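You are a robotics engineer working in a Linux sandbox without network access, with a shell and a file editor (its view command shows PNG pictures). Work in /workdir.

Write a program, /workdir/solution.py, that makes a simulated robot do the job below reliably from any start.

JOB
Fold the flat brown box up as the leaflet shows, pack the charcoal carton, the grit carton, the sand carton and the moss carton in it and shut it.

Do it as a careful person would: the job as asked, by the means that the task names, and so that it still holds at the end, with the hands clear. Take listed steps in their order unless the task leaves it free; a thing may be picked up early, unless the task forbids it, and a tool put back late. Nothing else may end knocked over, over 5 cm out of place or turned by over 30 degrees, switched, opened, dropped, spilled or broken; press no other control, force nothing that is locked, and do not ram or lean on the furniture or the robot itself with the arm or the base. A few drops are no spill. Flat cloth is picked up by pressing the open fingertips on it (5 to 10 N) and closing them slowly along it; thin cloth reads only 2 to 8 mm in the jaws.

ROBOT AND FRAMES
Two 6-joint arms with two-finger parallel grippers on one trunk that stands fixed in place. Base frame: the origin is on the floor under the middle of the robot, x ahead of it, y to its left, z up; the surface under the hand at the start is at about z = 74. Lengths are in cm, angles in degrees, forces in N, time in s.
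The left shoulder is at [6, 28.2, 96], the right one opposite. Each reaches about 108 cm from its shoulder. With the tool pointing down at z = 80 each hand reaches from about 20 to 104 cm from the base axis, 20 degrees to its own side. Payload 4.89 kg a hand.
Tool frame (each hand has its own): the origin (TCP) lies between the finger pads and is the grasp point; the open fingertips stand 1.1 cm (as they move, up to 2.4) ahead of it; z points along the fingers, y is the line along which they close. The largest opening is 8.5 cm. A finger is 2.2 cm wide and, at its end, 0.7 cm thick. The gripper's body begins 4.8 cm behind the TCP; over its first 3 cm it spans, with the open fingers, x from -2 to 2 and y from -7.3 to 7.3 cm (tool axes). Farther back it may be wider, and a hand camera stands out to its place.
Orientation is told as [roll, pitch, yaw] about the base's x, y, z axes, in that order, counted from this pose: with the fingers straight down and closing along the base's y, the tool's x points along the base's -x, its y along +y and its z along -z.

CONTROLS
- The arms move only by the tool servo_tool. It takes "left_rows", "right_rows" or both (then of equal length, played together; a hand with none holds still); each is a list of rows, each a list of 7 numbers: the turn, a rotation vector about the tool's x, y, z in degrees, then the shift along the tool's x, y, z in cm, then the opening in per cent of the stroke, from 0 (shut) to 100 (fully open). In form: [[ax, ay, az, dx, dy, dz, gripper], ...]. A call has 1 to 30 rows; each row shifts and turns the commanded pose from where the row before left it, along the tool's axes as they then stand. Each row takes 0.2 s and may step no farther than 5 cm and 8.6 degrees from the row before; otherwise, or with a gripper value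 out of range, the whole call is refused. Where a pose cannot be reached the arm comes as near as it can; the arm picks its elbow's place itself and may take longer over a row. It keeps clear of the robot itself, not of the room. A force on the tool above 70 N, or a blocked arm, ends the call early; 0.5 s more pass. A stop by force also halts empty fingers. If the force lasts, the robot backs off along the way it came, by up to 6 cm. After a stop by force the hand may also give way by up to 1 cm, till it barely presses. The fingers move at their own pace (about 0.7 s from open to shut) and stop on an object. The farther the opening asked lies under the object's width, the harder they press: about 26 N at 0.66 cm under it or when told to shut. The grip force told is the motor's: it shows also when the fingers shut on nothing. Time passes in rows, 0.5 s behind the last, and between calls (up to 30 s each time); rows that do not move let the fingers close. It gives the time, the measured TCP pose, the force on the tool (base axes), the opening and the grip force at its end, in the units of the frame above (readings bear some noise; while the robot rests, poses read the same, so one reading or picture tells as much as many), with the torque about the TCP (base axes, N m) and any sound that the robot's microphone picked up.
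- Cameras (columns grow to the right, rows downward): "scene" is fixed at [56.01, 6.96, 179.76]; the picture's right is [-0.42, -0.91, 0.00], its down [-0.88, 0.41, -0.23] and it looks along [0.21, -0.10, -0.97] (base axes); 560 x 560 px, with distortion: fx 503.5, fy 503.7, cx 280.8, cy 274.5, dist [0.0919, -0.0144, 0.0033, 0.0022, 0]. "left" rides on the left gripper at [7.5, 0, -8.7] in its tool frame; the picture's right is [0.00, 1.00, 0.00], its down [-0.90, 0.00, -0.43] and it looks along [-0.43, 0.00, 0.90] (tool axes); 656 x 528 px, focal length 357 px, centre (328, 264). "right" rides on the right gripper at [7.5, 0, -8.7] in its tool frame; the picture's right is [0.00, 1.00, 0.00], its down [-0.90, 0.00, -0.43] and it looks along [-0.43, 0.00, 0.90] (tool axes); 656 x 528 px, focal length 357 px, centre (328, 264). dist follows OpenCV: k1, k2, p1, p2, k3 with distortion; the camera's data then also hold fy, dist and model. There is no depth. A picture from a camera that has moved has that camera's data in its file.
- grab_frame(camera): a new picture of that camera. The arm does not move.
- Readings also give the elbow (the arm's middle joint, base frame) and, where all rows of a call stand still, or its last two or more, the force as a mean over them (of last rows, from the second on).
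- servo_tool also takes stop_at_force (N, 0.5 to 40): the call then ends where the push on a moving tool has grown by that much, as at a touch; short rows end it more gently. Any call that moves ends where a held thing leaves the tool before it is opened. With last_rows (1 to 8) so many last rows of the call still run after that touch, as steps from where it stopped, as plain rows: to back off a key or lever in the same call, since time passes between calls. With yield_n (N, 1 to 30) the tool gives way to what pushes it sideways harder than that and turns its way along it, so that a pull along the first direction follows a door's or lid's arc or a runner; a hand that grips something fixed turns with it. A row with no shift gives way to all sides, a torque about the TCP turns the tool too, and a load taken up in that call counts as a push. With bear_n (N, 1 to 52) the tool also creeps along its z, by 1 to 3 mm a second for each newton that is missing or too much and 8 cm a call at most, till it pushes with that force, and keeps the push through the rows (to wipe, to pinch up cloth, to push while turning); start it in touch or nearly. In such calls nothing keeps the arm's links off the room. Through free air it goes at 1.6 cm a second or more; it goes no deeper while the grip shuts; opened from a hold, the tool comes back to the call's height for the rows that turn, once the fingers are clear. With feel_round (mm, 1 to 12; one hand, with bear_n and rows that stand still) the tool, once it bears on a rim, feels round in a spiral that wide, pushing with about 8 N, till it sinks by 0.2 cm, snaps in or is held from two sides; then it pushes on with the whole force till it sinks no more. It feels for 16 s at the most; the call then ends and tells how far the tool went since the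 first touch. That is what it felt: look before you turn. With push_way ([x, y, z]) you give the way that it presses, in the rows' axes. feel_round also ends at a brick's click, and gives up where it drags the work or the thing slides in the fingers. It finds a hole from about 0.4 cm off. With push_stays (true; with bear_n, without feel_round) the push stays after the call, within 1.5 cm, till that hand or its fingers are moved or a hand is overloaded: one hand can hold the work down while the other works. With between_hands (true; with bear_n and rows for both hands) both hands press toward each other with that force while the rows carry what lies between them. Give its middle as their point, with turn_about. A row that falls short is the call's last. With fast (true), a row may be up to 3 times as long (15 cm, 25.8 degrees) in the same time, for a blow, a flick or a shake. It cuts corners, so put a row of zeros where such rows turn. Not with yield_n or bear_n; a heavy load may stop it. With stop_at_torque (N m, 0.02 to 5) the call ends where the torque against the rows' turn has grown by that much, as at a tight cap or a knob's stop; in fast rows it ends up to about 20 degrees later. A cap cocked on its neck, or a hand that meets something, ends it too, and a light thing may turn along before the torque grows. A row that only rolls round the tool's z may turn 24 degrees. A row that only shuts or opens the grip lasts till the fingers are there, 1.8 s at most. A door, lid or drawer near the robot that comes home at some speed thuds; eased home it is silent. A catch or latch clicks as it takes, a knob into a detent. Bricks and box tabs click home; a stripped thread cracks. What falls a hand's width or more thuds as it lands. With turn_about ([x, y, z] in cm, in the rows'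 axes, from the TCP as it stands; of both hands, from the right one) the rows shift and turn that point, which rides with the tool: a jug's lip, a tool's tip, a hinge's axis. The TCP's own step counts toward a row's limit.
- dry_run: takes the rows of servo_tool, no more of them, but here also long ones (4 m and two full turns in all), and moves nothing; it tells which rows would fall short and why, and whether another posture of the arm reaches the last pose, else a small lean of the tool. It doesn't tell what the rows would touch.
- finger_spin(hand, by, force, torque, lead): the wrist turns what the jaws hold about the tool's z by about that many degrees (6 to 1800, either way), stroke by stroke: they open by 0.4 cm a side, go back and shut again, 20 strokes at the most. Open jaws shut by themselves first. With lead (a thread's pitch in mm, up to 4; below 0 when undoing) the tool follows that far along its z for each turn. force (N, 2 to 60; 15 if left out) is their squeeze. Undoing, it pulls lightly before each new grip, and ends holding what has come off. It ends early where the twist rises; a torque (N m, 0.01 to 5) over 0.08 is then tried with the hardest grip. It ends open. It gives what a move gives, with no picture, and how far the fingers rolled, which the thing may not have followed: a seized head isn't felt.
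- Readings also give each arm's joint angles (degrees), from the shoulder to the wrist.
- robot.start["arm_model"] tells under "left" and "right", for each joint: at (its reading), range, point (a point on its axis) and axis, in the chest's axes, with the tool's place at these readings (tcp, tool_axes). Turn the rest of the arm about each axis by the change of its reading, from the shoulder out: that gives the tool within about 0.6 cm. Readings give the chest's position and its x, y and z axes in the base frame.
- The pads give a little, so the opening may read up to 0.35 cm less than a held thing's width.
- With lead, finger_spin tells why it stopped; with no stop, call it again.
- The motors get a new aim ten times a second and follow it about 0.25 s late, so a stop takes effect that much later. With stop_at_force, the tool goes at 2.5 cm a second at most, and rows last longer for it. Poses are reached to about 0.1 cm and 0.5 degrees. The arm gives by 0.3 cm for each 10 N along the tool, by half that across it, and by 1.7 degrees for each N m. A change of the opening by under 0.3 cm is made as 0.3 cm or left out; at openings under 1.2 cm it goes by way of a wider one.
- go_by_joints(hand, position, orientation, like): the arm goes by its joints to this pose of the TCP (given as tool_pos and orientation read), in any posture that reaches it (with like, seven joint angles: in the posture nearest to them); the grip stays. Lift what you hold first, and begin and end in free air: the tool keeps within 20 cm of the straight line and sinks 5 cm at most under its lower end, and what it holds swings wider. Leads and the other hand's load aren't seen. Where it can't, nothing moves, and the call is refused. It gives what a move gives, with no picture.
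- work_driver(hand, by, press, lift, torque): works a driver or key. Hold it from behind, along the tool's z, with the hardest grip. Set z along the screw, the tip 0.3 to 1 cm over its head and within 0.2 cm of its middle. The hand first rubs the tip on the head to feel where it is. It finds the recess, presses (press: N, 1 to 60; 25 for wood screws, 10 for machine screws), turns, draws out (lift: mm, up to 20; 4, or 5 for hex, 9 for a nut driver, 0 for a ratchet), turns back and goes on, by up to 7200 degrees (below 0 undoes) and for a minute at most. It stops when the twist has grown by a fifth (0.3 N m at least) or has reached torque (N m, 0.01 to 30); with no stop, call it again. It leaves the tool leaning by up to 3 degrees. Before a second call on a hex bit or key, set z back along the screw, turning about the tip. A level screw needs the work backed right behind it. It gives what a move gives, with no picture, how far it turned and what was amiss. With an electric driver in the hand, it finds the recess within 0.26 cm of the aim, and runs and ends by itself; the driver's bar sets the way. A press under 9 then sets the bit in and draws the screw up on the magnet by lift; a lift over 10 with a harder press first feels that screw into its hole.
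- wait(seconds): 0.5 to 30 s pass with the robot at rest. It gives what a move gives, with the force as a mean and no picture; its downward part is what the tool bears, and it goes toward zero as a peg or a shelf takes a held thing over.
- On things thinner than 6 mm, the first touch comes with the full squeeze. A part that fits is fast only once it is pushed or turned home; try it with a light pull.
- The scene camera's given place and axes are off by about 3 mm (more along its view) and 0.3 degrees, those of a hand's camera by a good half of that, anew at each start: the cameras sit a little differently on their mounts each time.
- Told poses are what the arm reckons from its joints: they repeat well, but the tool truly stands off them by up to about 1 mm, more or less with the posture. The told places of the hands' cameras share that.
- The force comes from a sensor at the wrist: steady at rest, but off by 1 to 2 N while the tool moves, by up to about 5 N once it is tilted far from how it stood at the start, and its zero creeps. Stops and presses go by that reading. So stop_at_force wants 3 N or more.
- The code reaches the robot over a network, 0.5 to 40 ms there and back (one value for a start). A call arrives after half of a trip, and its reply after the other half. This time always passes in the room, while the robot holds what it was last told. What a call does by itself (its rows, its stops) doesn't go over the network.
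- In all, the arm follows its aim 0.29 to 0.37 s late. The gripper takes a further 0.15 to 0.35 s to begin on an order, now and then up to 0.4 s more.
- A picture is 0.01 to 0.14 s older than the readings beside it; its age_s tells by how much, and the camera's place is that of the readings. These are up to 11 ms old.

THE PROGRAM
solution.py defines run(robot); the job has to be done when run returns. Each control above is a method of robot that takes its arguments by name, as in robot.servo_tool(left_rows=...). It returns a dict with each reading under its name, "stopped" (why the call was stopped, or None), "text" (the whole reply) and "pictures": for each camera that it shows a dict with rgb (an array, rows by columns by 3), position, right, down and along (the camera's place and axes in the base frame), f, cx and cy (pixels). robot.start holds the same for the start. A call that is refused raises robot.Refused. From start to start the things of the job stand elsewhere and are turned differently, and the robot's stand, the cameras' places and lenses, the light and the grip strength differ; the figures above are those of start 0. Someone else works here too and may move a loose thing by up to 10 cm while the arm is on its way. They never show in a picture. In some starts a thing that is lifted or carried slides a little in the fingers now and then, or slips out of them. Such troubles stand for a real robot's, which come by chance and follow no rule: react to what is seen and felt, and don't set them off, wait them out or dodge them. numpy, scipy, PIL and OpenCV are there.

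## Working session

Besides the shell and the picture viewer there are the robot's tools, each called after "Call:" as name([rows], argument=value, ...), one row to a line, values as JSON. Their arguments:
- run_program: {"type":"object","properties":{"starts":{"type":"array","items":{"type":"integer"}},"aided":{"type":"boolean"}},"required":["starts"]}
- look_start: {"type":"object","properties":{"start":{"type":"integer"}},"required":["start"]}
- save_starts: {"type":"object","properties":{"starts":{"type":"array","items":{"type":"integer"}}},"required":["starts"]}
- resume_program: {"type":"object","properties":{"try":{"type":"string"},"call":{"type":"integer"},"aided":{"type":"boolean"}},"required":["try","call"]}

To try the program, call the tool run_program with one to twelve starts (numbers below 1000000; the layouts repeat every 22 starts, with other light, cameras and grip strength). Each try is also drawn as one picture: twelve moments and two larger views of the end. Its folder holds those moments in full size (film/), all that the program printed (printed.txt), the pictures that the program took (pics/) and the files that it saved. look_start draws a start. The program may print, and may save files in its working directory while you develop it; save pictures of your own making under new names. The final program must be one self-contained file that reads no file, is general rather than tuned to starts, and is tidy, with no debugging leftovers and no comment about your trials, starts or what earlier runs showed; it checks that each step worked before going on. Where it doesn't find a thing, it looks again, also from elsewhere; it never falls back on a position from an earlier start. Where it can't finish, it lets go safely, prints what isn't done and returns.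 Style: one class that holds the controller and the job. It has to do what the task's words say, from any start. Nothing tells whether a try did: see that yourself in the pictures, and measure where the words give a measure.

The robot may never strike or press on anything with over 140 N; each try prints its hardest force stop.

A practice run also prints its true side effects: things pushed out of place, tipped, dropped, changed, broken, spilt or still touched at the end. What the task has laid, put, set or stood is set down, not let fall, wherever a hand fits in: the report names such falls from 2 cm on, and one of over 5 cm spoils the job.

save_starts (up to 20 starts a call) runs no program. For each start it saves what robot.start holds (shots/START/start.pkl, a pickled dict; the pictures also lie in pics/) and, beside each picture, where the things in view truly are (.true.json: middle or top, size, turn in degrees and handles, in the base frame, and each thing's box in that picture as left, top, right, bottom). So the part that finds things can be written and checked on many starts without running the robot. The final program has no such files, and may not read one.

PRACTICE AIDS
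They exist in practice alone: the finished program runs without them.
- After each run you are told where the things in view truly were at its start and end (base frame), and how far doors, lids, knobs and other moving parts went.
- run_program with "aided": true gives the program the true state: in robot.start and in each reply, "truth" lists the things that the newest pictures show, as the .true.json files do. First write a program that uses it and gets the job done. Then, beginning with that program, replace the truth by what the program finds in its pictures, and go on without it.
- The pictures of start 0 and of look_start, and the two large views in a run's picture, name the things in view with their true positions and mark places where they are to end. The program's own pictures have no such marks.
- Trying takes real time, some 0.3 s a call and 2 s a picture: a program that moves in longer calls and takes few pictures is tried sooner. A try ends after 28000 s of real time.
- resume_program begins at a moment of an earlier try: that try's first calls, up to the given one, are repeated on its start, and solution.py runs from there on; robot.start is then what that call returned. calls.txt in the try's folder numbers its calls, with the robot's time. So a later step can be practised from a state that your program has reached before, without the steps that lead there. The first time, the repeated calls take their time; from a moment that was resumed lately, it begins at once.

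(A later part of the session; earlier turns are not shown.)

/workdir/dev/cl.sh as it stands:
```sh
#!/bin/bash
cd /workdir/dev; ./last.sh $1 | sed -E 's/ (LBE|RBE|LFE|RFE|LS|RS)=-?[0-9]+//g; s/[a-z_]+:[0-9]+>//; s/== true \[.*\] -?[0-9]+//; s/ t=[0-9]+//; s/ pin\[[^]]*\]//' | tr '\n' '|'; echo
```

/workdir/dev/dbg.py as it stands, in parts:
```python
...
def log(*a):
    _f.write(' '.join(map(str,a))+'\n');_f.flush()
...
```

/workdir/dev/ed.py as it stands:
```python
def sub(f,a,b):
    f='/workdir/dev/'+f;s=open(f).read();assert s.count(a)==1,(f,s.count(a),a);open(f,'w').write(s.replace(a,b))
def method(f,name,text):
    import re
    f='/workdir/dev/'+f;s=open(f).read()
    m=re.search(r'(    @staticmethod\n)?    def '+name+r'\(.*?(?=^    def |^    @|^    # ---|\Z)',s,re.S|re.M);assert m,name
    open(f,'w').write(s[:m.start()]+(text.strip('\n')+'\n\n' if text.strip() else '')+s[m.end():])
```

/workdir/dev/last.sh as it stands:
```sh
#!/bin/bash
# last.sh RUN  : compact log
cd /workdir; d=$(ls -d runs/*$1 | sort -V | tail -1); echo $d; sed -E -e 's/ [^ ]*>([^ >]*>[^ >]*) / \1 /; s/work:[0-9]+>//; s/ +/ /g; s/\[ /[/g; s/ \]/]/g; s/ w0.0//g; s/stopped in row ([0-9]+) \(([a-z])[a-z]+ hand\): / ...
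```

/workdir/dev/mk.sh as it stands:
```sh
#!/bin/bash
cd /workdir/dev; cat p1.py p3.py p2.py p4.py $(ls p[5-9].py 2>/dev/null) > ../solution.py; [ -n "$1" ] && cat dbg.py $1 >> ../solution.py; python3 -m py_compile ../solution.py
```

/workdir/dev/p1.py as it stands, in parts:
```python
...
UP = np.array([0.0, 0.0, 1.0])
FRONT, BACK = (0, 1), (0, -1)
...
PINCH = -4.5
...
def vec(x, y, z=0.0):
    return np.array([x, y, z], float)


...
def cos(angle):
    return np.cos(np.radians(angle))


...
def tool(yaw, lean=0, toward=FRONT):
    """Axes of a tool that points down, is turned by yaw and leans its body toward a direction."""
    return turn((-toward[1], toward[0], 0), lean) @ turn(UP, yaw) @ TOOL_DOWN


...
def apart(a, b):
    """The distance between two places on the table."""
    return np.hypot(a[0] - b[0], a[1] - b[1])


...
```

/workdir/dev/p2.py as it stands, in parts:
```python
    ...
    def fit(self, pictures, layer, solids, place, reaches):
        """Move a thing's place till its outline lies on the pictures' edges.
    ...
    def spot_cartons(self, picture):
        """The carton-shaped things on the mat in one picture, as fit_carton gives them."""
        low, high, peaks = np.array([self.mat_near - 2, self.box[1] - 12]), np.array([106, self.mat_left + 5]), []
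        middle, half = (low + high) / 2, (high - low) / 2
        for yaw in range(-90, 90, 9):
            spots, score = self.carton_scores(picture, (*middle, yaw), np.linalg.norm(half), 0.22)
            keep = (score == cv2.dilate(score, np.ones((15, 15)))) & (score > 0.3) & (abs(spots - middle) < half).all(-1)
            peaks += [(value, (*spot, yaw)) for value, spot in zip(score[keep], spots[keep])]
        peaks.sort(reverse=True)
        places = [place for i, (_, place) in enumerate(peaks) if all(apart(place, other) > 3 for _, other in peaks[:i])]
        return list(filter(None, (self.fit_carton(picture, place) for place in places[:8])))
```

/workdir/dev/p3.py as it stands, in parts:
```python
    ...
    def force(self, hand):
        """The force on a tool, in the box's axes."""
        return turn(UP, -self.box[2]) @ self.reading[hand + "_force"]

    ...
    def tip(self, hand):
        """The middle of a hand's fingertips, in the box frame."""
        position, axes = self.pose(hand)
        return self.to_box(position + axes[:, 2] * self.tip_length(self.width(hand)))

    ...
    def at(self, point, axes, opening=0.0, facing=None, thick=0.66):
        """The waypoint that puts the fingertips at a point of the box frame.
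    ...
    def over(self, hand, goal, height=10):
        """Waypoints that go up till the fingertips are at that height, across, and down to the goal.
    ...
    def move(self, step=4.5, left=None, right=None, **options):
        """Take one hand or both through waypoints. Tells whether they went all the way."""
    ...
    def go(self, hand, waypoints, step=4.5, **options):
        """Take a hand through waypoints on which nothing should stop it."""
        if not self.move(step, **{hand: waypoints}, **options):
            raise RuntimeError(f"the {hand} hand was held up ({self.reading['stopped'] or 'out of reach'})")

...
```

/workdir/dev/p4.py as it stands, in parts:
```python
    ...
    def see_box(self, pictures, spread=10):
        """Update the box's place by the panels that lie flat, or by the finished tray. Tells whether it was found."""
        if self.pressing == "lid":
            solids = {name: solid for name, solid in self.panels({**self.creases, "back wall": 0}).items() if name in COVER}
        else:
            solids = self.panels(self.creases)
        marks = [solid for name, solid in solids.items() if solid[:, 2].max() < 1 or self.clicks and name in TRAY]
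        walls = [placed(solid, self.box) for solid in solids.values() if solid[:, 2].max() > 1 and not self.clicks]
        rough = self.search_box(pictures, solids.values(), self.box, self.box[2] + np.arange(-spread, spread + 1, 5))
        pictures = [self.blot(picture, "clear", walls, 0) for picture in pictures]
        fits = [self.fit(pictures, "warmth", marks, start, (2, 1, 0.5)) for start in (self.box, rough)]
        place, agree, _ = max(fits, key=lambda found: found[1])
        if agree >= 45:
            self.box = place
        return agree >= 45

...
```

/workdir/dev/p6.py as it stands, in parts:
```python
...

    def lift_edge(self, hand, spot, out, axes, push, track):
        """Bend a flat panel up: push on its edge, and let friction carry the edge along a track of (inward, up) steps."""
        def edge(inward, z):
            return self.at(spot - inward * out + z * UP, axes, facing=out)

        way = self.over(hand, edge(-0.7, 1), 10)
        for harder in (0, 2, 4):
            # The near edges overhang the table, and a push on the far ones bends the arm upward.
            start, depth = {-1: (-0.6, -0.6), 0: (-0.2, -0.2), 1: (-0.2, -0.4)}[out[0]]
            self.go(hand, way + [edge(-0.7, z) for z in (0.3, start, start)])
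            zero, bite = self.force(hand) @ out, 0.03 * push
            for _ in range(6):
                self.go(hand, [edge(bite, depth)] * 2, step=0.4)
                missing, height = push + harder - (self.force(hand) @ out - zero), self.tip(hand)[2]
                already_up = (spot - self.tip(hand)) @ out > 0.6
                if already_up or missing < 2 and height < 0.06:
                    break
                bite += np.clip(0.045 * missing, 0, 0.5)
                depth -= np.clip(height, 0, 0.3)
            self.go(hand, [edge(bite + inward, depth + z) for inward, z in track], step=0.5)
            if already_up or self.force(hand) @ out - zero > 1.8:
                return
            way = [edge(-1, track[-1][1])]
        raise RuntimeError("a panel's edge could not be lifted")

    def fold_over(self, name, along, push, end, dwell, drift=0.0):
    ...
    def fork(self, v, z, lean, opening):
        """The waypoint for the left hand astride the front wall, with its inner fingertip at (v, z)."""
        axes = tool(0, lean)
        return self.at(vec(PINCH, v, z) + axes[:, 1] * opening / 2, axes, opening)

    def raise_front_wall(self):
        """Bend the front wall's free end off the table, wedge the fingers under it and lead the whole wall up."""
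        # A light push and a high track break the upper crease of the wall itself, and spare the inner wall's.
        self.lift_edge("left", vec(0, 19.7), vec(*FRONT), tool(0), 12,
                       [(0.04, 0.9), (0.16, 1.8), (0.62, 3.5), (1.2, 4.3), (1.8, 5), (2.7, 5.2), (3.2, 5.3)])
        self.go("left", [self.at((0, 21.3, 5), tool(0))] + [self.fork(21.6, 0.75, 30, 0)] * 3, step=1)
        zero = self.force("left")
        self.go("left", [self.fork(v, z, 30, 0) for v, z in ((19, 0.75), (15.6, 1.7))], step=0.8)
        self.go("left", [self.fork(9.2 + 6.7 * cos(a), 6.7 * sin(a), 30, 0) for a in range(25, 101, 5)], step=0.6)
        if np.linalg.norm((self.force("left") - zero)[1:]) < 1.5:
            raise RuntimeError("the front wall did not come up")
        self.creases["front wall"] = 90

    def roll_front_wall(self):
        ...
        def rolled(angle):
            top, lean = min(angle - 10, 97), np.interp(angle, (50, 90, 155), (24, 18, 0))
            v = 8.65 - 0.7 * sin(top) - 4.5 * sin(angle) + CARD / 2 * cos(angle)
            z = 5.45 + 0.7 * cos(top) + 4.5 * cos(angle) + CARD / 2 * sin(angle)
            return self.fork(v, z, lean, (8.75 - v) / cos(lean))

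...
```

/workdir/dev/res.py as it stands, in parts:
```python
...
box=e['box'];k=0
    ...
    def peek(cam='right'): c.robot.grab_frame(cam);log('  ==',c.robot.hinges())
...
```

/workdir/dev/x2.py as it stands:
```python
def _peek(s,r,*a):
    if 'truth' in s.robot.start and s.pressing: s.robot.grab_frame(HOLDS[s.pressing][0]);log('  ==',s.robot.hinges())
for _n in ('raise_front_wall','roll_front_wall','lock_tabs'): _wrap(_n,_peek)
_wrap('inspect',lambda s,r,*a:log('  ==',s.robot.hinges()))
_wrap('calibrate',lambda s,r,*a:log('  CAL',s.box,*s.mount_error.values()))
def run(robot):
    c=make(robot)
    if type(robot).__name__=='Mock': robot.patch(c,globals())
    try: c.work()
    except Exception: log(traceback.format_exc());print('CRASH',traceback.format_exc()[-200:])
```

```bash
cd /workdir/dev && ./last.sh 066_start18 | sed -n '/^139 /,$p' | sed -E 's/ (LBE|RBE|LFE|RFE|LS|RS)=-?[0-9]+//g; s/ pin\[[^]]*\]//; s/[a-z_]+:[0-9]+>//' | grep -v CARTONS | cut -c1-110 | head -50; for r in 5 9 10 12 13 14 16; do ./last.sh 066_start$r | grep -E 'lift_edge:(842|852)' | sed -E 's/.*lift_edge:([0-9]+) . \[[^]]*\] F(\[[^]]*\]).*/\2/' | paste - - | tr '\n' '|' ; echo; done
```

```text
139 t=290 lock_tabs:963 l [-4.45 8.95 6.68] F[-0.2 0.1 -0.6] w2.64 
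140 t=297 lock_tabs:966 l [0.02 8.68 6.63] F[-0.1 0.3 -0.6] 
141 t=303 lock_tabs:966 l [-3.97 8.69 6.62] F[-0.4 -0.8 -1.] 
142 t=309 lock_tabs:966 l [4.04 8.65 5.54] F[-3.2 0.4 18.6] 
143 t=311 lock_tabs:966 l [4.05 8.71 6.6] F[0.1 -0.9 -0.1] 
PRINT Setback: the tabs did not click home.
144 t=313 release:244 r [-0.16 -2.73 7.3] F[-0.7 2.3 -0.3] 
145 t=316 withdraw:1057 l [4.01 8.75 6.64] F[0.4 -1. -0.5] w1.2 
146 t=317 withdraw:1058 l [2.14 10.65 23.68] F[0.4 -1. 0.] w1.2 
147 t=318 withdraw:1057 r [-0.17 -2.73 7.3] F[-0.5 2.1 -0.1] w1.2 
148 t=320 withdraw:1058 r [-0.14 -2.72 24.44] F[-0.7 2.4 0.] w1.2 
149 t=324 survey:567 l [2.9 21.62 38.59] F[-0.3 -1.2 -1.3] w8.52 r [2.98 -26.14 38.95] F[0.1 1.1 -0.2] w8.52 
 BOX True [69.89 -23.09 3.02] true [70.0, -23.1, 74.1] 3 FW=52 IW=64 WT=40
153 t=328 survey:567 l [-2.21 32.45 38.52] F[0.7 -1.6 -0.7] w8.52 r [-5.18 -25.8 38.95] F[-0.3 0.5 0.] w8.52 
 BOX True [69.87 -23.09 3.02] true [70.0, -23.1, 74.1] 3 FW=52 IW=64 WT=40
157 t=332 pin:815 l [1. 18.27 19.65] F[0.1 -0.8 0.2] 
158 t=337 press:231 r [0.04 -3.62 2.66] F[0. 2.5 0.4] 
159 t=337 press:232 r [0.01 -3.63 1.23] F[-0.3 2.4 0.8] 
160 t=339 press:233 r [0.04 -3.63 0.9] F[-9.2 4.7 33.8] 
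 BOX False [69.87 -23.09 3.02] true [70.0, -23.1, 74.1] 3 FW=52 IW=64 WT=40
163 t=342 roll_front_wall:940 l [-4.36 14.48 4.17] F[-0. -2. -1.] w5.36 
164 t=348 roll_front_wall:945 l [-4.38 6.59 3.74] F[0.6 -0.5 0.1] w5.4 
165 t=350 roll_front_wall:948 l [-4.39 6.43 3.34] F[-0.3 1. 1.8] w5.36 
166 t=351 roll_front_wall:948 l [-4.36 6.72 2.67] F[0.6 5.1 1.5] w4.12 
167 t=352 roll_front_wall:948 l [-4.4 6.78 2.35] F[-1. 3.2 5.5] w4.68 
168 t=354 roll_front_wall:948 l [-4.36 6.82 2.06] F[-1.4 -1.4 6.1] w4.36 
169 t=355 roll_front_wall:948 l [-4.4 7.19 1.18] F[2.7 -2.4 -0.4] w3.36 STOP2l the held thing left the tool; t
170 t=356 roll_front_wall:948 l [-4.44 7.53 1.09] F[1.5 1.7 -1.4] w2.6 
171 t=358 roll_front_wall:952 l [-4.5 7.93 1.65] F[-1. 1. -0.9] w1.76 STOP4l the held thing left the tool; the
172 t=359 roll_front_wall:952 l [-4.52 8.13 1.73] F[-0.9 -2.6 -3.] w1.32 
173 t=360 roll_front_wall:952 l [-4.5 8.34 1.8] F[2.8 -1.6 0.] w0.92 
 == true [70.1, -23.1, 74.1] 3 IW=122 WT=58
175 t=362 lock_tabs:962 l [-4.49 8.35 1.8] F[1.1 0.1 6.8] w0.92 
176 t=363 lock_tabs:962 l [-4.6 8.31 1.3] F[0.2 -3.1 1.6] w1.32 
177 t=365 lock_tabs:962 l [-4.54 8.33 1.32] F[-0.1 -2.8 1.] w2.64 
178 t=366 lock_tabs:963 l [-4.53 8.33 7.] F[0. 0.3 -0.8] w2.64 
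179 t=373 lock_tabs:966 l [-0.04 8.16 6.93] F[-0.1 -1.4 -0.4] 
180 t=379 lock_tabs:966 l [-4.01 8.13 6.9] F[-0.9 -1.1 -0.5] 
181 t=385 lock_tabs:966 l [4.03 8.08 5.57] F[-2.6 -0.7 15.] 
182 t=387 lock_tabs:966 l [4.01 8.22 6.91] F[0.4 -0.8 0.2] 
PRINT Setback: the tabs did not click home.
183 t=389 release:244 r [0.04 -3.5 7.39] F[-0.3 2.2 -0.7] 
184 t=392 withdraw:1057 l [3.94 8.16 6.97] F[-0.1 -0.8 -0.5] w1.2 
185 t=393 withdraw:1058 l [2.17 9.72 23.91] F[0.7 -0.5 -0.8] w1.2 
186 t=394 withdraw:1057 r [0.04 -3.5 7.39] F[-0.8 2.1 -0.1] w1.2 
187 t=396 withdraw:1058 r [0.03 -3.5 24.37] F[-0.3 2.7 -0.4] w1.2 
PRINT Not done: raising the front wall and rolling it over till its tabs click, making room for the lid, raisi
[-0. 0.4 -0.1]	[-14. -4.2 11.2]|[-2. -0.9 6.1]	[14.6 -2.3 10.6]|[-3.2 0.9 6.1]	[-0.4 5.9 4.6]|[0.3 0.2 -0.3]	[-13. -0.3 9.8]|[-1.5 -0.5 5.]	[15.4 -0.3 9.6]|[-2.7 -0.2 5.8]	[0.3 -4.4 0.8]|
[0.3 0.3 0.7]	[-0.1 -0.4 0.]|[-11.8 -2.1 10.]	[-0.4 0.8 2.]|[13. -3.2 9.9]	[0.7 -0.9 3.9]|[1.2 3.8 3.4]	[0. 0.1 0.2]|[-12.3 -1.3 10.]	[-1.7 -0.1 6.2]|[16.1 0.2 10.8]	[-1.2 2.2 6.1]|[-0.1 -4.5 1.6]	|
[-0.8 -0.6 1.]	[-12.8 -3.7 10.7]|[-1.1 -2.1 5.1]	[14.1 -3.4 10.8]|[-0.4 0.1 4.5]	[-0.9 5.7 5.2]|[-0.3 -0.6 0.2]	[-13.2 -3. 7.9]|[-3.3 1.6 6.9]	[14.3 -1.2 10.2]|[-2.7 0.7 5.8]	[-1. -11.1 9.8]|
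[0.3 -0.2 0.5]	[-9.9 -1.7 6.7]|[-1. 0.6 2.9]	[9.8 -3. 6.6]|[0.3 0.2 5.2]	[-0.9 5.7 7.]|[-0.1 -0.6 -0.5]	[-11.9 -2.7 9.8]|[-0.3 0.2 2.]	[10.1 0. 5.9]|[-0.5 -0.5 1.9]	[-0.9 -8.6 5.7]|
[-0.2 0. 1.1]	[-11.9 -2.9 10.4]|[-0.8 -0.2 4.1]	[13.4 -2.5 10.6]|[-0.4 0.5 5.6]	[-0.5 6.5 5.8]|[0.3 -0.4 0.6]	[-14.8 -1.3 13.]|[-1.6 1.2 5.5]	[10.9 -0.8 7.6]|[-0.6 1.4 5.4]	[-2.3 -8.8 7.7]|
[0.4 0.3 0.1]	[-12. -2.4 9.2]|[0.7 -0.2 2.8]	[10.8 -3.9 5.9]|[-2.7 0.8 6.]	[-0.4 3.5 2.7]|[0.4 -0.6 -0.1]	[-12.4 -2.2 10.2]|[-0. -1.3 5.2]	[12.1 -0.9 6.7]|[-2.9 -0.9 5.8]	[-1.4 -10.6 8.5]|
[-0.1 -0.2 0.9]	[-11. -2.3 9.7]|[-0.2 -0.5 1.7]	[9.5 -1.5 6.5]|[-0.1 0.6 2.4]	[1.6 4.5 3.5]|[0.2 0.1 0.6]	[-12.4 -2.7 10.4]|[-1.6 0.5 5.3]	[11.3 -0.5 6.]|[0.8 -1.5 3.2]	[0.8 -4.7 2.6]|
```

```bash
cd /workdir/dev && ./last.sh 066_start9 | sed -E 's/ (LBE|RBE|LFE|RFE)=-?[0-9]+//g;  s/[a-z_]+:[0-9]+>//' | grep -v CARTONS | grep -B14 -A16 'PRINT Setback' | cut -c1-130; echo;  ./last.sh 066_start10 | sed -E 's/ (LBE|RBE|LFE|RFE)=-?[0-9]+//g;  s/[a-z_]+:[0-9]+>//' | grep -v CARTONS | grep -m1 -A18 'press:233' | cut -c1-130
```

```text
19 t=28 let_go:709 l [-16.28 25.56 7.94] F[0.7 0.2 0.3] w5.52 
20 t=32 survey:567 l [-9. 19.62 38.91] F[0.5 -0.6 -0.2] w8.51 r [-7.5 -26.3 38.94] F[-0.2 -0.2 -0.5] w8.51 
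 BOX True [82.38 -18.85 -1.89] true [82.4, -18.9, 74.2] -2 
24 t=38 pull_blank:801 l [0.65 9.35 2.09] F[1.4 -0.2 -1.4] r [0.62 -19.55 1.52] F[0.1 -0.5 0.] 
25 t=44 pull_blank:802 l [-16.25 5.02 4.96] F[1.3 -0.8 -1.1] r [-15.11 -23.83 4.44] F[-0.2 0.1 -0.2] 
26 t=46 pull_blank:802 l [-16.24 5. 24.59] F[1.5 -0.6 -2.1] r [-15.13 -23.85 24.01] F[-0.2 0.1 -0.2] 
 BOX True [70.03 -21.98 -1.89] true [70.0, -22.0, 74.2] -2 
30 t=48 pin:815 r [0.11 -21.94 24.] F[-0.6 0.6 0.2] 
31 t=51 press:231 l [0.02 1.93 2.67] F[3.3 0.5 -0.5] 
32 t=52 press:232 l [0. 1.9 1.3] F[3.7 0.4 -0.8] 
33 t=54 press:233 l [0.03 1.92 0.94] F[-5.6 4.2 34.9] 
 BOX True [70.07 -22. -1.99] true [70.1, -22.1, 74.1] -2 
36 t=58 lift_edge:842 r [-15.24 -0.92 -0.58] F[0.3 0.3 0.7] pin[-5 3 35] 
37 t=60 lift_edge:845 r [-14.79 -0.96 -0.7] F[0.1 0.3 0.1] pin[3 1 3] STOP5l the force on the tool passed its limit at 70 N (the r
PRINT Setback: the right hand was held up (STOP5l the force on the tool passed its limit at 70 N (the readings are from after the 
38 t=62 release:244 l [0.23 1.97 8.7] F[4.1 0.4 -0.9] 
39 t=63 withdraw:1057 l [0.23 1.97 8.7] F[4.1 0.3 -0.6] w1.2 
40 t=65 withdraw:1058 l [0.16 1.9 24.54] F[3.5 -0.3 -1.] w1.2 
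41 t=67 withdraw:1057 r [-14.89 -0.92 -0.58] F[0.7 0.1 -0.3] w1.2 
42 t=69 withdraw:1058 r [-14.96 -0.94 24.1] F[-0.1 -0. -0.2] w1.2 
43 t=73 survey:567 l [1.8 20.83 39.03] F[-0.4 -0.4 0.2] w8.51 r [4.69 -25.85 39.01] F[0.2 0.3 0.3] w8.51 
 BOX True [71.17 -22.09 -2.14] true [71.2, -22.1, 74.2] -2 
47 t=78 pull_blank:801 l [-0.77 9.02 2.1] F[1.5 -0.2 -0.9] r [-0.96 -19.95 1.63] F[0.4 -0.1 0.1] 
48 t=82 pull_blank:802 l [-3.85 9.13 24.63] F[1.1 -0.1 -2.] r [-2.78 -19.8 24.15] F[0.2 0. 0.] 
 BOX True [69.41 -21.91 -1.] true [69.4, -22.0, 74.2] -1 
52 t=85 pin:815 r [-0.1 -21.99 24.16] F[0.6 0.3 0.3] 
53 t=87 press:231 l [-0.03 2.04 2.77] F[3.6 0.4 -0.6] 
54 t=88 press:232 l [-0.06 2.04 1.32] F[3.8 -0.3 -0.6] 
55 t=90 press:233 l [-0.01 2.05 0.92] F[-6.5 4.4 33.5] 
 BOX True [69.47 -21.95 -1.06] true [69.4, -22.0, 74.1] -1 
58 t=94 lift_edge:842 r [-15.37 -0.94 -0.46] F[-0.1 -0.4 0.] pin[-6 4 36] 

20 t=30 press:233 l [0.03 2. 0.91] F[-8.9 5. 34.1] 
 BOX True [68.94 -21.39 0.41] true [69.0, -21.2, 74.1] 0 
23 t=35 lift_edge:842 r [-15.36 -0.97 -0.6] F[-0.8 -0.6 1.] pin[-9 4 34] 
24 t=37 lift_edge:845 r [-14.67 -1.02 -0.64] F[-17.1 -2.5 4.2] pin[1 2 34] 
25 t=40 lift_edge:852 r [-12.36 -1.02 3.77] F[-12.8 -3.7 10.7] pin[2 2 33] 
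26 t=45 fold_over:870 r [-12.35 -0.96 3.36] F[-4.4 -0.9 1.] pin[1 2 34] 
27 t=52 fold_over:874 r [-5.15 -0.96 1.32] F[-4.5 -0.8 28.8] pin[4 1 34] 
28 t=55 fold_over:874 r [-5.15 -0.96 1.32] F[-4.2 -0.6 28.] pin[3 1 34] 
29 t=58 fold_over:875 r [-13.37 -0.95 4.55] F[-0.4 -0.4 0.3] pin[2 2 35] 
30 t=61 lift_edge:842 r [15.21 -1. 0.04] F[-1.1 -2.1 5.1] pin[2 2 35] 
31 t=63 lift_edge:845 r [14.7 -1.12 0.07] F[18. -0.9 4.] pin[-4 4 37] 
32 t=64 lift_edge:845 r [14.7 -1.12 0.07] F[17.8 -1. 3.9] pin[-4 4 37] 
33 t=65 lift_edge:845 r [14.69 -1.13 0.07] F[18. -0.8 5.6] pin[-4 4 37] 
34 t=66 lift_edge:845 r [14.69 -1.13 0.06] F[17.7 -0.7 7.5] pin[-4 4 37] 
35 t=67 lift_edge:845 r [14.69 -1.13 0.06] F[17.6 -0.8 7.5] pin[-4 4 37] 
36 t=68 lift_edge:845 r [14.69 -1.13 0.06] F[17.1 -1. 9.6] pin[-4 4 36] 
37 t=72 lift_edge:852 r [12.54 -1.12 4.14] F[14.1 -3.4 10.8] pin[-5 5 34] 
38 t=77 fold_over:870 r [12.21 -1.01 3.46] F[3.4 0.5 -1.6] pin[-5 5 35] 
39 t=84 fold_over:874 r [5.46 -0.99 1.5] F[-1.3 -1.6 25.9] pin[-3 3 34] 
```

```bash
cd /workdir/dev && cat res.py && cat > e.py <<'EOF'
from ed import *
method('p6.py','lift_edge','''    def lift_edge(self, hand, spot, out, axes, push, track):
        """Bend a flat panel up: push on its edge, and let friction carry the edge along a track of (inward, up) steps."""
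        def edge(inward, z):
            return self.at(spot - inward * out + z * UP, axes, facing=out)

        self.go(hand, self.over(hand, edge(-0.7, 1), 10))
        for harder in (0, 2, 4):
            zero, bite = self.force(hand) @ out, 0.03 * push
            # The near edges overhang the table, and a push on the far ones bends the arm upward.
            start, depth = {-1: (-0.6, -0.6), 0: (-0.2, -0.2), 1: (-0.2, -0.5)}[out[0]]
            self.go(hand, [edge(-0.7, z) for z in (0.3, start, start)])
            for _ in range(6):
                self.go(hand, [edge(bite, depth)] * 2, step=0.4)
                missing, height = push + harder - (self.force(hand) @ out - zero), self.tip(hand)[2]
                already_up = (spot - self.tip(hand)) @ out > 0.6
                if already_up or missing < 2 and height < 0.09:
                    break
                bite += np.clip(0.045 * missing, 0, 0.5)
                depth -= np.clip(height, 0, 0.3)
            self.go(hand, [edge(bite + inward, depth + z) for inward, z in track], step=0.5)
            if already_up or self.force(hand) @ out - zero > 1.8:
                return
            self.go(hand, [edge(-1, track[-1][1])])
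        raise RuntimeError("a panel's edge could not be lifted")
''')
EOF
for r in 5 9 10 12 13 14 16 18; do ./last.sh 066_start$r | grep -E 'lift_edge:(845|852) r \[1[0-9]\.' | sed -E 's/.*lift_edge:([0-9]+) . \[[^ ]* [^ ]* ([^]]*)\] F\[([^ ]*) [^ ]* ([^]]*)\].*/\1:\2,\3,\4/; s/845://; s/852:.*/|/' | tr '\n' ' ' ; echo; done
python3 res.py 066_start18 174 <<'E'
_, v, z = c.tip("left")
for down in (0.4,0.8,1.2,1.6,2.0):
    c.move(0.4, left=[c.at((PINCH, v, z - down), tool(0), 0)] * 3)
    peek('right')
E
```

```text
# res.py RUN CALL  < body   -> builds solution.py that restores the state of that run at that call and runs body (c = job)
import sys,pickle,glob,os,numpy as np
d=sorted(glob.glob('/workdir/runs/*'+sys.argv[1]))[-1];n=int(sys.argv[2])
e=[p for p in pickle.load(open(d+'/pics.pkl','rb')) if p['n']<=n+1][-1]
box=e['box'];k=0
for l in open(d+'/log.txt'):
    w=l.split()
    if w and w[0].isdigit(): k=int(w[0])
    if k>n: break
    if w and w[0] in('BOX','CAL'): box=np.array(l[l.index('[')+1:l.index(']')].split(),float)
bench=e.get('bench');bench=np.array([box[0],box[1],0]) if bench is None else bench
st=dict(box=box,creases=e['creases'],mat_near=e['mat'][0],mat_left=e['mat'][1],packed=e['packed'],mount_error=e['mount'],pressing=e['pressing'],clicks=e['clicks'],bench=bench,cartons=e.get('cartons',{}))
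body=''.join('        '+l for l in sys.stdin)
open('x3.py','w').write(f'''
from numpy import array
def run(robot):
    c=make(robot);c.__dict__.update({st!r})
    def peek(cam='right'): c.robot.grab_frame(cam);log('  ==',c.robot.hinges())
    try:
{body}
    except Exception: log(traceback.format_exc());print('CRASH',traceback.format_exc()[-200:])
''')
os.system('./mk.sh x3.py');print(os.path.basename(d),box,e['creases'],e['pressing'])
0.06,16.2,4. 0.06,14.6,6.4 0.06,16.7,7.6 0.06,16.8,7.4 0.06,16.4,9.3 0.06,16.2,9.6 | 0.07,14.3,5.5 0.07,14.9,5.3 0.07,14.6,7.4 0.06,13.6,9.3 0.06,13.7,9.2 0.06,13.,11.1 | 
0.07,16.9,2.6 0.07,16.6,2.4 0.07,18.5,4.3 0.07,18.6,5.7 0.07,18.7,5.6 0.06,18.2,7.3 | 0.07,14.1,7.5 0.07,14.3,7.2 0.07,15.4,8.7 0.07,13.4,11.3 0.07,13.3,10.9 0.07,14.3,12.3 | 
0.07,18.,4. 0.07,17.8,3.9 0.07,18.,5.6 0.06,17.7,7.5 0.06,17.6,7.5 0.06,17.1,9.6 | 0.06,14.2,7.6 0.06,14.2,7.4 0.06,14.8,9.1 0.06,15.1,9.2 0.06,14.6,10.9 0.06,14.,13. | 
0.01,17.3,2.7 | 0.,13.8,3.5 | 
0.07,17.3,3.5 0.07,17.3,3.2 0.07,16.1,5.4 0.07,18.,6.5 0.07,18.,8.3 0.06,18.,8.2 | 0.04,14.3,5.5 | 
0.03,17.7,2.8 | 0.02,15.,4.5 | 
-0.01,17.,1.1 | -0.01,12.4,5.2 | 
0.05,18.8,4.9 | 
066_start18 [ 69.87 -23.09   3.02] {'near side': 90, 'far side': 90, 'near back ear': 90, 'far back ear': 90, 'near front ear': 90, 'far front ear': 90, 'front wall': 90, 'wall top': 90, 'inner wall': 90} floor from the back
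```

Call:
resume_program(try="066_start18", call=174, aided=true)

```text
start 18: the program ran to its end; ended at 368 s after 10 calls; force stops 0; side effects: kit box is still touched; kit box front is still touched; kit box inner is still touched; picture: runs/067_start18/film.png
truly, at the start (base frame, cm): flat brown box middle [76.5, -12.6, 74.2], turned -164.0 degrees; charcoal carton middle [69.4, 27.1, 75.0], turned 163.0 degrees; flat brown box inside top [76.6, -12.8, 74.3], turned -164.0 degrees; grit carton middle [75.4, 13.1, 75.0], turned 120.0 degrees; sand carton middle [95.3, 8.2, 75.0], turned -163.0 degrees; moss carton middle [102.7, 16.0, 75.0], turned -178.0 degrees; finial middle [68.2, 33.4, 75.4], turned -90.0 degrees; finial middle [72.8, 33.4, 75.4], turned -90.0 degrees; finial middle [68.2, 38.0, 75.4], turned -90.0 degrees; corner post middle [81.8, 36.5, 81.9], turned -90.0 degrees; flat brown box right side middle [65.6, -15.6, 74.2], turned to -0.0 degrees (shut 90.0, open 0.0); finial middle [72.8, 38.0, 75.4], turned -90.0 degrees; flat brown box right back ear middle [68.7, -26.5, 74.2], turned to -0.0 degrees (shut 90.0, open 0.0); flat brown box back wall middle [79.6, -23.5, 74.2], turned to -0.1 degrees (shut 90.0, open 0.0); corner post middle [86.4, 36.5, 81.9], turned -90.0 degrees; flat brown box right front ear middle [62.6, -4.8, 74.2], turned to 0.0 degrees (shut 90.0, open 0.0)
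truly, at the end (base frame, cm): flat brown box middle [70.2, -23.1, 74.1], turned -177.0 degrees; charcoal carton middle [69.4, 27.1, 75.0], turned 163.0 degrees; grit carton middle [75.4, 13.1, 75.0], turned 120.0 degrees; sand carton middle [95.3, 8.2, 75.0], turned -163.0 degrees; moss carton middle [102.7, 16.0, 75.0], turned -178.0 degrees; flat brown box right front ear middle [64.0, -15.1, 76.8], turned to 90.0 degrees (shut 90.0, open 0.0); flat brown box inner wall middle [69.7, -15.1, 77.2], turned to 118.5 degrees (shut 90.0, open 0.0); flat brown box front wall middle [69.7, -14.5, 76.8], turned to 90.5 degrees (shut 90.0, open 0.0); flat brown box wall top middle [69.7, -14.8, 79.6], turned to 61.0 degrees (shut 90.0, open 0.0); flat brown box right back ear middle [64.9, -31.7, 76.8], turned to 89.4 degrees (shut 90.0, open 0.0); flat brown box left back ear middle [76.3, -31.1, 76.8], turned to 89.0 degrees (shut 90.0, open 0.0); flat brown box back wall middle [70.8, -34.4, 74.2], turned to 0.3 degrees (shut 90.0, open 0.0); flat brown box right side middle [61.5, -23.6, 76.8], turned to 90.6 degrees (shut 90.0, open 0.0); flat brown box left side middle [78.8, -22.6, 76.8], turned to 90.6 degrees (shut 90.0, open 0.0); flat brown box left front ear middle [75.4, -14.5, 76.8], turned to 90.0 degrees (shut 90.0, open 0.0); flat brown box lid middle [71.4, -45.2, 74.2], turned to -0.3 degrees (shut 90.0, open 0.0)
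truly, parts that move: flat brown box right side turns from 90 (shut) to 0 (open) degrees: -0 at the start, -0.4 to 161.3 on the way, 90.6 at the end; flat brown box right back ear turns from 90 (shut) to 0 (open) degrees: -0 at the start, -78.8 to 167.4 on the way, 89.4 at the end; flat brown box back wall turns from 90 (shut) to 0 (open) degrees: -0.1 at the start, -0.1 to 0.3 on the way, 0.3 at the end; flat brown box right front ear turns from 90 (shut) to 0 (open) degrees: 0 at the start, -78.9 to 166.5 on the way, 90 at the end; flat brown box right lid wing turns from 90 (shut) to 0 (open) degrees: -0 at the start, -0 to 0.6 on the way, 0.4 at the end; flat brown box inner wall turns from 90 (shut) to 0 (open) degrees: 0 at the start, 0 to 121.6 on the way, 118.5 at the end; flat brown box lid turns from 90 (shut) to 0 (open) degrees: 0.1 at the start, -0.3 to 0.1 on the way, -0.3 at the end; flat brown box wall top turns from 90 (shut) to 0 (open) degrees: -0 at the start, -0 to 73.4 on the way, 61 at the end
```

```bash
cd /workdir/dev && ./cl.sh start18
```

```text
runs/067_start18|1 l [-4.52 8.33 1.8] F[-1.3 2.5 6.2] w0.92 |  IW=121 WT=59|3 l [-4.52 8.33 1.79] F[-2.8 4.2 12.6] w0.92 |  IW=120 WT=59|5 l [-4.51 8.32 1.79] F[-5. 6.5 21.] w0.92 |  IW=120 WT=60|7 l [-4.5 8.31 1.78] F[-7.4 7.9 29.] w0.92 |  IW=119 WT=60|9 l [-4.49 8.3 1.77] F[-9. 9.9 36.3] w0.92 |  IW=118 WT=61|
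```

```bash
cd /workdir/dev && python3 e.py; for r in 066_start5 066_start9 066_start10 066_start12 066_start13 066_start14 066_start16 065_start1; do ./cl.sh $r | tr '|' '\n' | grep -A7 -E 'roll_front_wall:95[0-9]' | tail -n 8 | sed -E 's/^[0-9]+ [a-z_]+:[0-9]+ l //; s/\[-?[0-9.]+ /[/g; s/STOP.*/STOP/; s/heard.*/click/' | tr '\n' '|'; echo; done
```

```text
[8.32 1.71] F[-3. -3.] w0.93 |  IW=109 RLW=1 WT=71|[8.32 1.71] F[-1.8 9.] w0.93 |[8.39 1.17] F[-1.1 0.2] w1.28 |[8.32 1.19] F[0. 0.2] w2.56 |[8.39 6.96] F[0.2 -0.5] w2.56 |[8.21 6.99] F[0. -0.4] click|  IW=91 RLW=1 WT=89|
[8.19 1.7] F[-6.5 -2.3] w0.91 |  IW=110 WT=70|[8.18 1.7] F[0.1 10.3] w0.91 |[8.19 1.18] F[-0.6 0.6] w1.31 |[8.15 1.19] F[-0.4 0.6] w2.64 |[8.24 6.96] F[-0.4 0.3] w2.64 |[8.08 6.92] F[0.1 0.6] click|  IW=88 WT=91|
[8.25 1.74] F[-1.3 -4.9] w0.93 |  IW=109 WT=71|[8.24 1.73] F[2.5 8.5] w0.93 |[8.27 1.18] F[-0.3 1.] w1.31 |[8.29 1.19] F[-0.1 0.5] w2.62 |[8.24 6.96] F[0.4 -0.1] w2.62 |[8.04 6.96] F[0.4 -0.2] click|  IW=90 WT=89|
[8.25 1.49] F[-4.4 -4.9] w0.92 |  IW=111 LLW=1 WT=70|[8.25 1.49] F[2.3 12.4] w0.92 |[8.2 0.86] F[-0.2 0.1] w1.33 |[8.28 0.84] F[-0.2 -0.3] w2.6 |[8.29 6.88] F[0. -0.3] w2.6 |[8.03 6.81] F[-0.1 -0.4] click|  IW=87 LLW=1 WT=92|
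[8.23 1.65] F[-3.4 -0.6] w0.91 |  IW=110 WT=70|[8.23 1.65] F[-0.2 11.3] w0.91 |[8.28 0.95] F[0.5 0.1] w1.32 |[8.27 0.99] F[0.6 0.] w2.64 |[8.22 6.89] F[0.6 -0.7] w2.64 |[8.05 6.82] F[0.1 -1.1] click|  IW=88 WT=91|
[8.19 1.82] F[-5.8 -0.9] w0.91 |  IW=109 WT=71|[8.2 1.81] F[-1.4 9.5] w0.91 |[8.28 1.28] F[-1.2 -0.4] w1.33 |[8.23 1.27] F[-0.6 0.1] w2.6 |[8.24 6.94] F[0.1 -0.5] w2.6 |[8.05 6.87] F[-0.1 -0.2] click|  IW=89 WT=91|
[8.2 1.86] F[-4.5 -2.] w0.96 |  IW=109 WT=71|[8.21 1.85] F[-0.8 6.7] w0.96 |[8.28 1.34] F[-0.7 0.] w1.32 |[8.23 1.36] F[-0.9 -0.2] w2.6 |[8.18 7.01] F[-0.7 -0.6] w2.6 |[8. 6.96] F[-0.6 -0.9] click|  IW=92 WT=87|
```

```bash
cd /workdir/dev && python3 res.py 066_start18 174 <<'E'
_, v, z = c.tip("left")
for o in (0.6,0.4):
  c.move(0.4, left=[c.at((PINCH, v, z), tool(0), 1.3)] * 3)
  c.move(0.4, left=[c.at((PINCH, v, z+0.6), tool(0), 1.3)] * 3)
  for down in (-0.6,0.2,1.0,1.8):
    c.move(0.4, left=[c.at((PINCH, v, z - down), tool(0), o)] * 3)
    log(c.reading['left_grip_force'])
    peek('right')
E
```

```text
066_start18 [ 69.87 -23.09   3.02] {'near side': 90, 'far side': 90, 'near back ear': 90, 'far back ear': 90, 'near front ear': 90, 'far front ear': 90, 'front wall': 90, 'wall top': 90, 'inner wall': 90} floor from the back
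```

Call:
resume_program(try="066_start18", call=174, aided=true)

```text
start 18: the program ran to its end; ended at 379 s after 20 calls; force stops 0; side effects: kit box is still touched; kit box front is still touched; kit box inner is still touched; picture: runs/068_start18/film.png
truly, at the start (base frame, cm): flat brown box middle [76.5, -12.6, 74.2], turned -164.0 degrees; charcoal carton middle [69.4, 27.1, 75.0], turned 163.0 degrees; flat brown box inside top [76.6, -12.8, 74.3], turned -164.0 degrees; grit carton middle [75.4, 13.1, 75.0], turned 120.0 degrees; sand carton middle [95.3, 8.2, 75.0], turned -163.0 degrees; moss carton middle [102.7, 16.0, 75.0], turned -178.0 degrees; finial middle [68.2, 33.4, 75.4], turned -90.0 degrees; finial middle [72.8, 33.4, 75.4], turned -90.0 degrees; finial middle [68.2, 38.0, 75.4], turned -90.0 degrees; corner post middle [81.8, 36.5, 81.9], turned -90.0 degrees; flat brown box right side middle [65.6, -15.6, 74.2], turned to -0.0 degrees (shut 90.0, open 0.0); finial middle [72.8, 38.0, 75.4], turned -90.0 degrees; flat brown box right back ear middle [68.7, -26.5, 74.2], turned to -0.0 degrees (shut 90.0, open 0.0); flat brown box back wall middle [79.6, -23.5, 74.2], turned to -0.1 degrees (shut 90.0, open 0.0); corner post middle [86.4, 36.5, 81.9], turned -90.0 degrees; flat brown box right front ear middle [62.6, -4.8, 74.2], turned to 0.0 degrees (shut 90.0, open 0.0)
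truly, at the end (base frame, cm): flat brown box middle [70.2, -23.1, 74.1], turned -177.0 degrees; charcoal carton middle [69.4, 27.1, 75.0], turned 163.0 degrees; flat brown box inside top [70.2, -23.2, 74.3], turned -177.0 degrees; grit carton middle [75.4, 13.1, 75.0], turned 120.0 degrees; sand carton middle [95.3, 8.2, 75.0], turned -163.0 degrees; moss carton middle [102.7, 16.0, 75.0], turned -178.0 degrees; flat brown box right front ear middle [64.0, -15.1, 76.8], turned to 89.8 degrees (shut 90.0, open 0.0); flat brown box inner wall middle [69.7, -15.1, 77.1], turned to 115.9 degrees (shut 90.0, open 0.0); flat brown box front wall middle [69.7, -14.4, 76.8], turned to 90.3 degrees (shut 90.0, open 0.0); flat brown box wall top middle [69.7, -14.8, 79.6], turned to 63.9 degrees (shut 90.0, open 0.0); flat brown box right back ear middle [64.9, -31.7, 76.8], turned to 89.4 degrees (shut 90.0, open 0.0); flat brown box left back ear middle [76.3, -31.1, 76.8], turned to 88.9 degrees (shut 90.0, open 0.0); flat brown box back wall middle [70.8, -34.4, 74.2], turned to 0.3 degrees (shut 90.0, open 0.0); flat brown box right side middle [61.6, -23.5, 76.8], turned to 90.6 degrees (shut 90.0, open 0.0); flat brown box left side middle [78.8, -22.6, 76.8], turned to 90.6 degrees (shut 90.0, open 0.0); flat brown box left front ear middle [75.4, -14.5, 76.8], turned to 89.8 degrees (shut 90.0, open 0.0)
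truly, parts that move: flat brown box right side turns from 90 (shut) to 0 (open) degrees: -0 at the start, -0 to 90.6 on the way, 90.6 at the end; flat brown box right back ear turns from 90 (shut) to 0 (open) degrees: -0 at the start, -0 to 89.4 on the way, 89.4 at the end; flat brown box back wall turns from 90 (shut) to 0 (open) degrees: -0.1 at the start, -0.1 to 0.3 on the way, 0.3 at the end; flat brown box right front ear turns from 90 (shut) to 0 (open) degrees: 0 at the start, 0 to 90 on the way, 89.8 at the end; flat brown box inner wall turns from 90 (shut) to 0 (open) degrees: 121.6 at the start, 115.7 to 121.6 on the way, 115.9 at the end; flat brown box front wall turns from 90 (shut) to 0 (open) degrees: 90.5 at the start, 89.9 to 90.5 on the way, 90.3 at the end; flat brown box wall top turns from 90 (shut) to 0 (open) degrees: 57.8 at the start, 54.7 to 63.9 on the way, 63.9 at the end; flat brown box left back ear turns from 90 (shut) to 0 (open) degrees: 89 at the start, 88.9 to 89 on the way, 88.9 at the end
```

```bash
cd /workdir/dev && ./cl.sh start18
```

```text
runs/068_start18|1 l [-4.56 8.17 1.93] F[0.3 -3.3 -0.4] w1.36 |2 l [-4.54 8.19 2.45] F[-0. -4.2 -1.5] w1.36 |3 l [-4.55 8.31 2.43] F[-0.3 0.8 0.2] w0.92 |11.4|  IW=120 WT=59|5 l [-4.54 8.31 2.42] F[-3. 4.1 13.9] w0.92 |11.5|  IW=119 WT=60|7 l [-4.43 8.3 1.81] F[-1.5 2.1 16.9] w0.92 |12.0|  IW=118 WT=62|9 l [-4.37 8.31 1.02] F[-0.8 3.8 17.3] w0.92 |12.3|  IW=117 WT=62|11 l [-4.55 8.27 1.82] F[-0.5 -3.4 -1.9] w1.32 |12 l [-4.46 8.23 2.44] F[0.5 -5.1 -1.9] w1.32 |13 l [-4.48 8.3 2.48] F[2.6 -1.6 -0.1] w0.92 |23.3|  IW=121 WT=58|15 l [-4.48 8.32 2.45] F[-1.1 1.6 15.5] w0.92 |22.5|  IW=120 WT=60|17 l [-4.47 8.31 2.43] F[-4.7 4.9 30.5] w0.92 |23.0|  IW=119 WT=61|19 l [-4.37 8.31 1.5] F[-1.9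 5.7 26.8] w0.92 |19.7|  IW=116 WT=64|
```

```bash
cd /workdir/dev && cat > e.py <<'EOF'
from ed import *
sub('p6.py','''            return self.fork(v, z, lean, (8.75 - v) / cos(lean))''','''            return self.fork(v, z, lean, (np.interp(angle, (85, 105), (9.1, 8.75)) - v) / cos(lean))''')
sub('p6.py','''        self.lift_edge("left", vec(0, 19.7), vec(*FRONT), tool(0), 12,''','''        self.creases["wall top"] = 28
        self.lift_edge("left", vec(0, 19.7), vec(*FRONT), tool(0), 13,''')
sub('p2.py','self.box[1] - 12]','self.box[1] - 26]')
EOF
python3 e.py; grep -n '' ../runs/066_start9/calls.txt | sed -n '36,40p' | cut -c1-400; python3 res.py 066_start9 36 <<'E'
out=vec(-1,0);spot=vec(-13.95,-1)
def edge(inward, z): return c.at(spot - inward * out + z * UP, tool(90), facing=out)
c.aim['right']=edge(-0.7,-0.6)[:2]
for b in (-0.4,-0.1,0.1,0.3,0.54,0.54,0.54):
    c.move(0.4,right=[edge(b,-0.6)])
    log(c.reading['left_tool_pos'],c.reading['left_force'])
    if c.reading['stopped']: log(c.reading['text']);break
peek('left')
E
```

```text
36:36 58.1 s servo_tool
37:37 59.5 s servo_tool
38:38 61.7 s servo_tool
39:39 63.2 s servo_tool
40:40 64.7 s servo_tool
066_start9 [ 70.07 -22.    -1.99] {} floor from the front
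```

Call:
resume_program(try="066_start9", call=36, aided=true)

```text
start 9: the program ran to its end; ended at 64 s after 8 calls; force stops 0; side effects: kit box is still touched; kit box right side is still touched; picture: runs/069_start9/film.png
truly, at the start (base frame, cm): flat brown box middle [82.4, -18.9, 74.2], turned 178.0 degrees; charcoal carton middle [65.5, 31.4, 75.0], turned 60.0 degrees; flat brown box inside top [82.4, -19.1, 74.3], turned 178.0 degrees; grit carton middle [74.0, 20.6, 75.0], turned 60.0 degrees; sand carton middle [67.1, 1.4, 75.0], turned 22.0 degrees; moss carton middle [82.6, 22.4, 75.0], turned -56.0 degrees; finial middle [68.2, 38.4, 75.4], turned -90.0 degrees; corner post middle [81.8, 41.5, 81.9], turned -90.0 degrees; flat brown box right back ear middle [70.7, -29.7, 74.2], turned to -0.0 degrees (shut 90.0, open 0.0); finial middle [72.8, 38.4, 75.4], turned -90.0 degrees; flat brown box right side middle [71.1, -18.5, 74.2], turned to -0.0 degrees (shut 90.0, open 0.0); finial middle [68.2, 43.0, 75.4], turned -90.0 degrees; finial middle [72.8, 43.0, 75.4], turned -90.0 degrees; corner post middle [86.4, 41.5, 81.9], turned -90.0 degrees; flat brown box back wall middle [82.0, -30.2, 74.2], turned to -0.1 degrees (shut 90.0, open 0.0); flat brown box right lid wing middle [71.4, -41.0, 74.1], turned to -0.0 degrees (shut 90.0, open 0.0)
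truly, at the end (base frame, cm): flat brown box middle [70.5, -22.0, 74.1], turned 178.0 degrees; charcoal carton middle [65.5, 31.4, 75.0], turned 60.0 degrees; flat brown box inside top [70.5, -22.2, 74.3], turned 178.0 degrees; grit carton middle [74.0, 20.6, 75.0], turned 60.0 degrees; sand carton middle [67.0, 7.3, 75.0], turned 21.0 degrees; moss carton middle [82.6, 22.4, 75.0], turned -56.0 degrees; flat brown box right side middle [59.2, -21.7, 74.1], turned to -0.2 degrees (shut 90.0, open 0.0); flat brown box front wall middle [70.9, -10.7, 74.2], turned to 0.0 degrees (shut 90.0, open 0.0); flat brown box right back ear middle [58.9, -33.0, 74.1], turned to 0.1 degrees (shut 90.0, open 0.0); flat brown box left side middle [81.8, -22.4, 74.2], turned to 0.1 degrees (shut 90.0, open 0.0); flat brown box right front ear middle [59.6, -10.5, 74.1], turned to 0.1 degrees (shut 90.0, open 0.0); flat brown box inner wall middle [71.1, -4.8, 74.2], turned to 0.1 degrees (shut 90.0, open 0.0); flat brown box back wall middle [70.2, -33.4, 74.1], turned to 0.0 degrees (shut 90.0, open 0.0); flat brown box left back ear middle [81.5, -33.6, 74.2], turned to 0.0 degrees (shut 90.0, open 0.0); flat brown box right lid wing middle [59.6, -44.2, 74.2], turned to 0.5 degrees (shut 90.0, open 0.0); flat brown box lid middle [69.9, -44.2, 74.2], turned to -0.0 degrees (shut 90.0, open 0.0)
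truly, parts that move: flat brown box right back ear turns from 90 (shut) to 0 (open) degrees: -0 at the start, -0 to 0.1 on the way, 0.1 at the end; flat brown box right side turns from 90 (shut) to 0 (open) degrees: -0 at the start, -0.2 to 0.1 on the way, -0.2 at the end; flat brown box back wall turns from 90 (shut) to 0 (open) degrees: -0.1 at the start, -0.1 to 0 on the way, 0 at the end; flat brown box right lid wing turns from 90 (shut) to 0 (open) degrees: -0 at the start, -0 to 0.5 on the way, 0.5 at the end; flat brown box lid turns from 90 (shut) to 0 (open) degrees: 0.1 at the start, -0 to 0.1 on the way, -0 at the end; flat brown box inner wall turns from 90 (shut) to 0 (open) degrees: 0 at the start, 0 to 0.1 on the way, 0.1 at the end; flat brown box lid flap turns from 90 (shut) to 0 (open) degrees: -0 at the start, -0 to 0.5 on the way, 0.5 at the end; flat brown box wall top turns from 90 (shut) to 0 (open) degrees: -0 at the start, -0 to 0.3 on the way, 0.3 at the end
```

```bash
cd /workdir/dev && ./last.sh start9
```

```text
runs/069_start9
1 t=59 r [-15.11 -0.96 -0.63] F[-5.5 -0.3 1.5] pin[-5 3 34] 
[70.15, -18.59, 76.79] [-4.5, 3.5, 34.3]
2 t=60 r [-14.98 -0.99 -0.62] F[-11.5 -1. 3.6] pin[-0 1 34] 
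[70.3, -18.59, 76.8] [0.0, 1.3, 33.6]
3 t=61 r [-14.89 -1.03 -0.61] F[-14. -1.8 2.2] pin[2 1 33] 
[70.38, -18.57, 76.78] [2.0, 1.0, 33.4]
4 t=62 r [-14.75 -1.01 -0.63] F[-18.1 -2.3 5.8] pin[5 -0 34] 
[70.51, -18.54, 76.78] [5.2, -0.4, 34.0]
5 t=62 r [-14.69 -1.02 -0.63] F[-20.4 -2.1 6.6] pin[8 -1 32] 
[70.56, -18.56, 76.78] [8.1, -1.1, 32.4]
6 t=63 r [-14.67 -1.02 -0.63] F[-20. -2.4 5.8] pin[7 1 35] 
[70.57, -18.56, 76.78] [6.7, 0.3, 35.1]
7 t=64 r [-14.67 -1.02 -0.63] F[-20.1 -2.3 6.1] pin[7 1 35] 
[70.58, -18.56, 76.78] [7.1, 0.6, 34.9]
 == true [70.5, -22.0, 74.1] -2 
```

```bash
cd /workdir/dev && cat > e.py <<'EOF'
from ed import *
sub('p4.py','''        fits = [self.fit(pictures, "warmth", marks, start, (2, 1, 0.5)) for start in (self.box, rough)]
''','''        starts = [self.box] if self.creases and apart(rough, self.box) > 12 else [self.box, rough]
        fits = [self.fit(pictures, "warmth", marks, start, (2, 1, 0.5)) for start in starts]
''')
EOF
python3 e.py; ./mk.sh x2.py && timeout 500 python3 mock.py 1 2>&1 | tail -2
```

```text
The box is folded, packed and shut.
1 calls 175 t 407 ch:l0 gr:l0 sa:l0 mo:r-38L>(86,-6) mo:l-8
```

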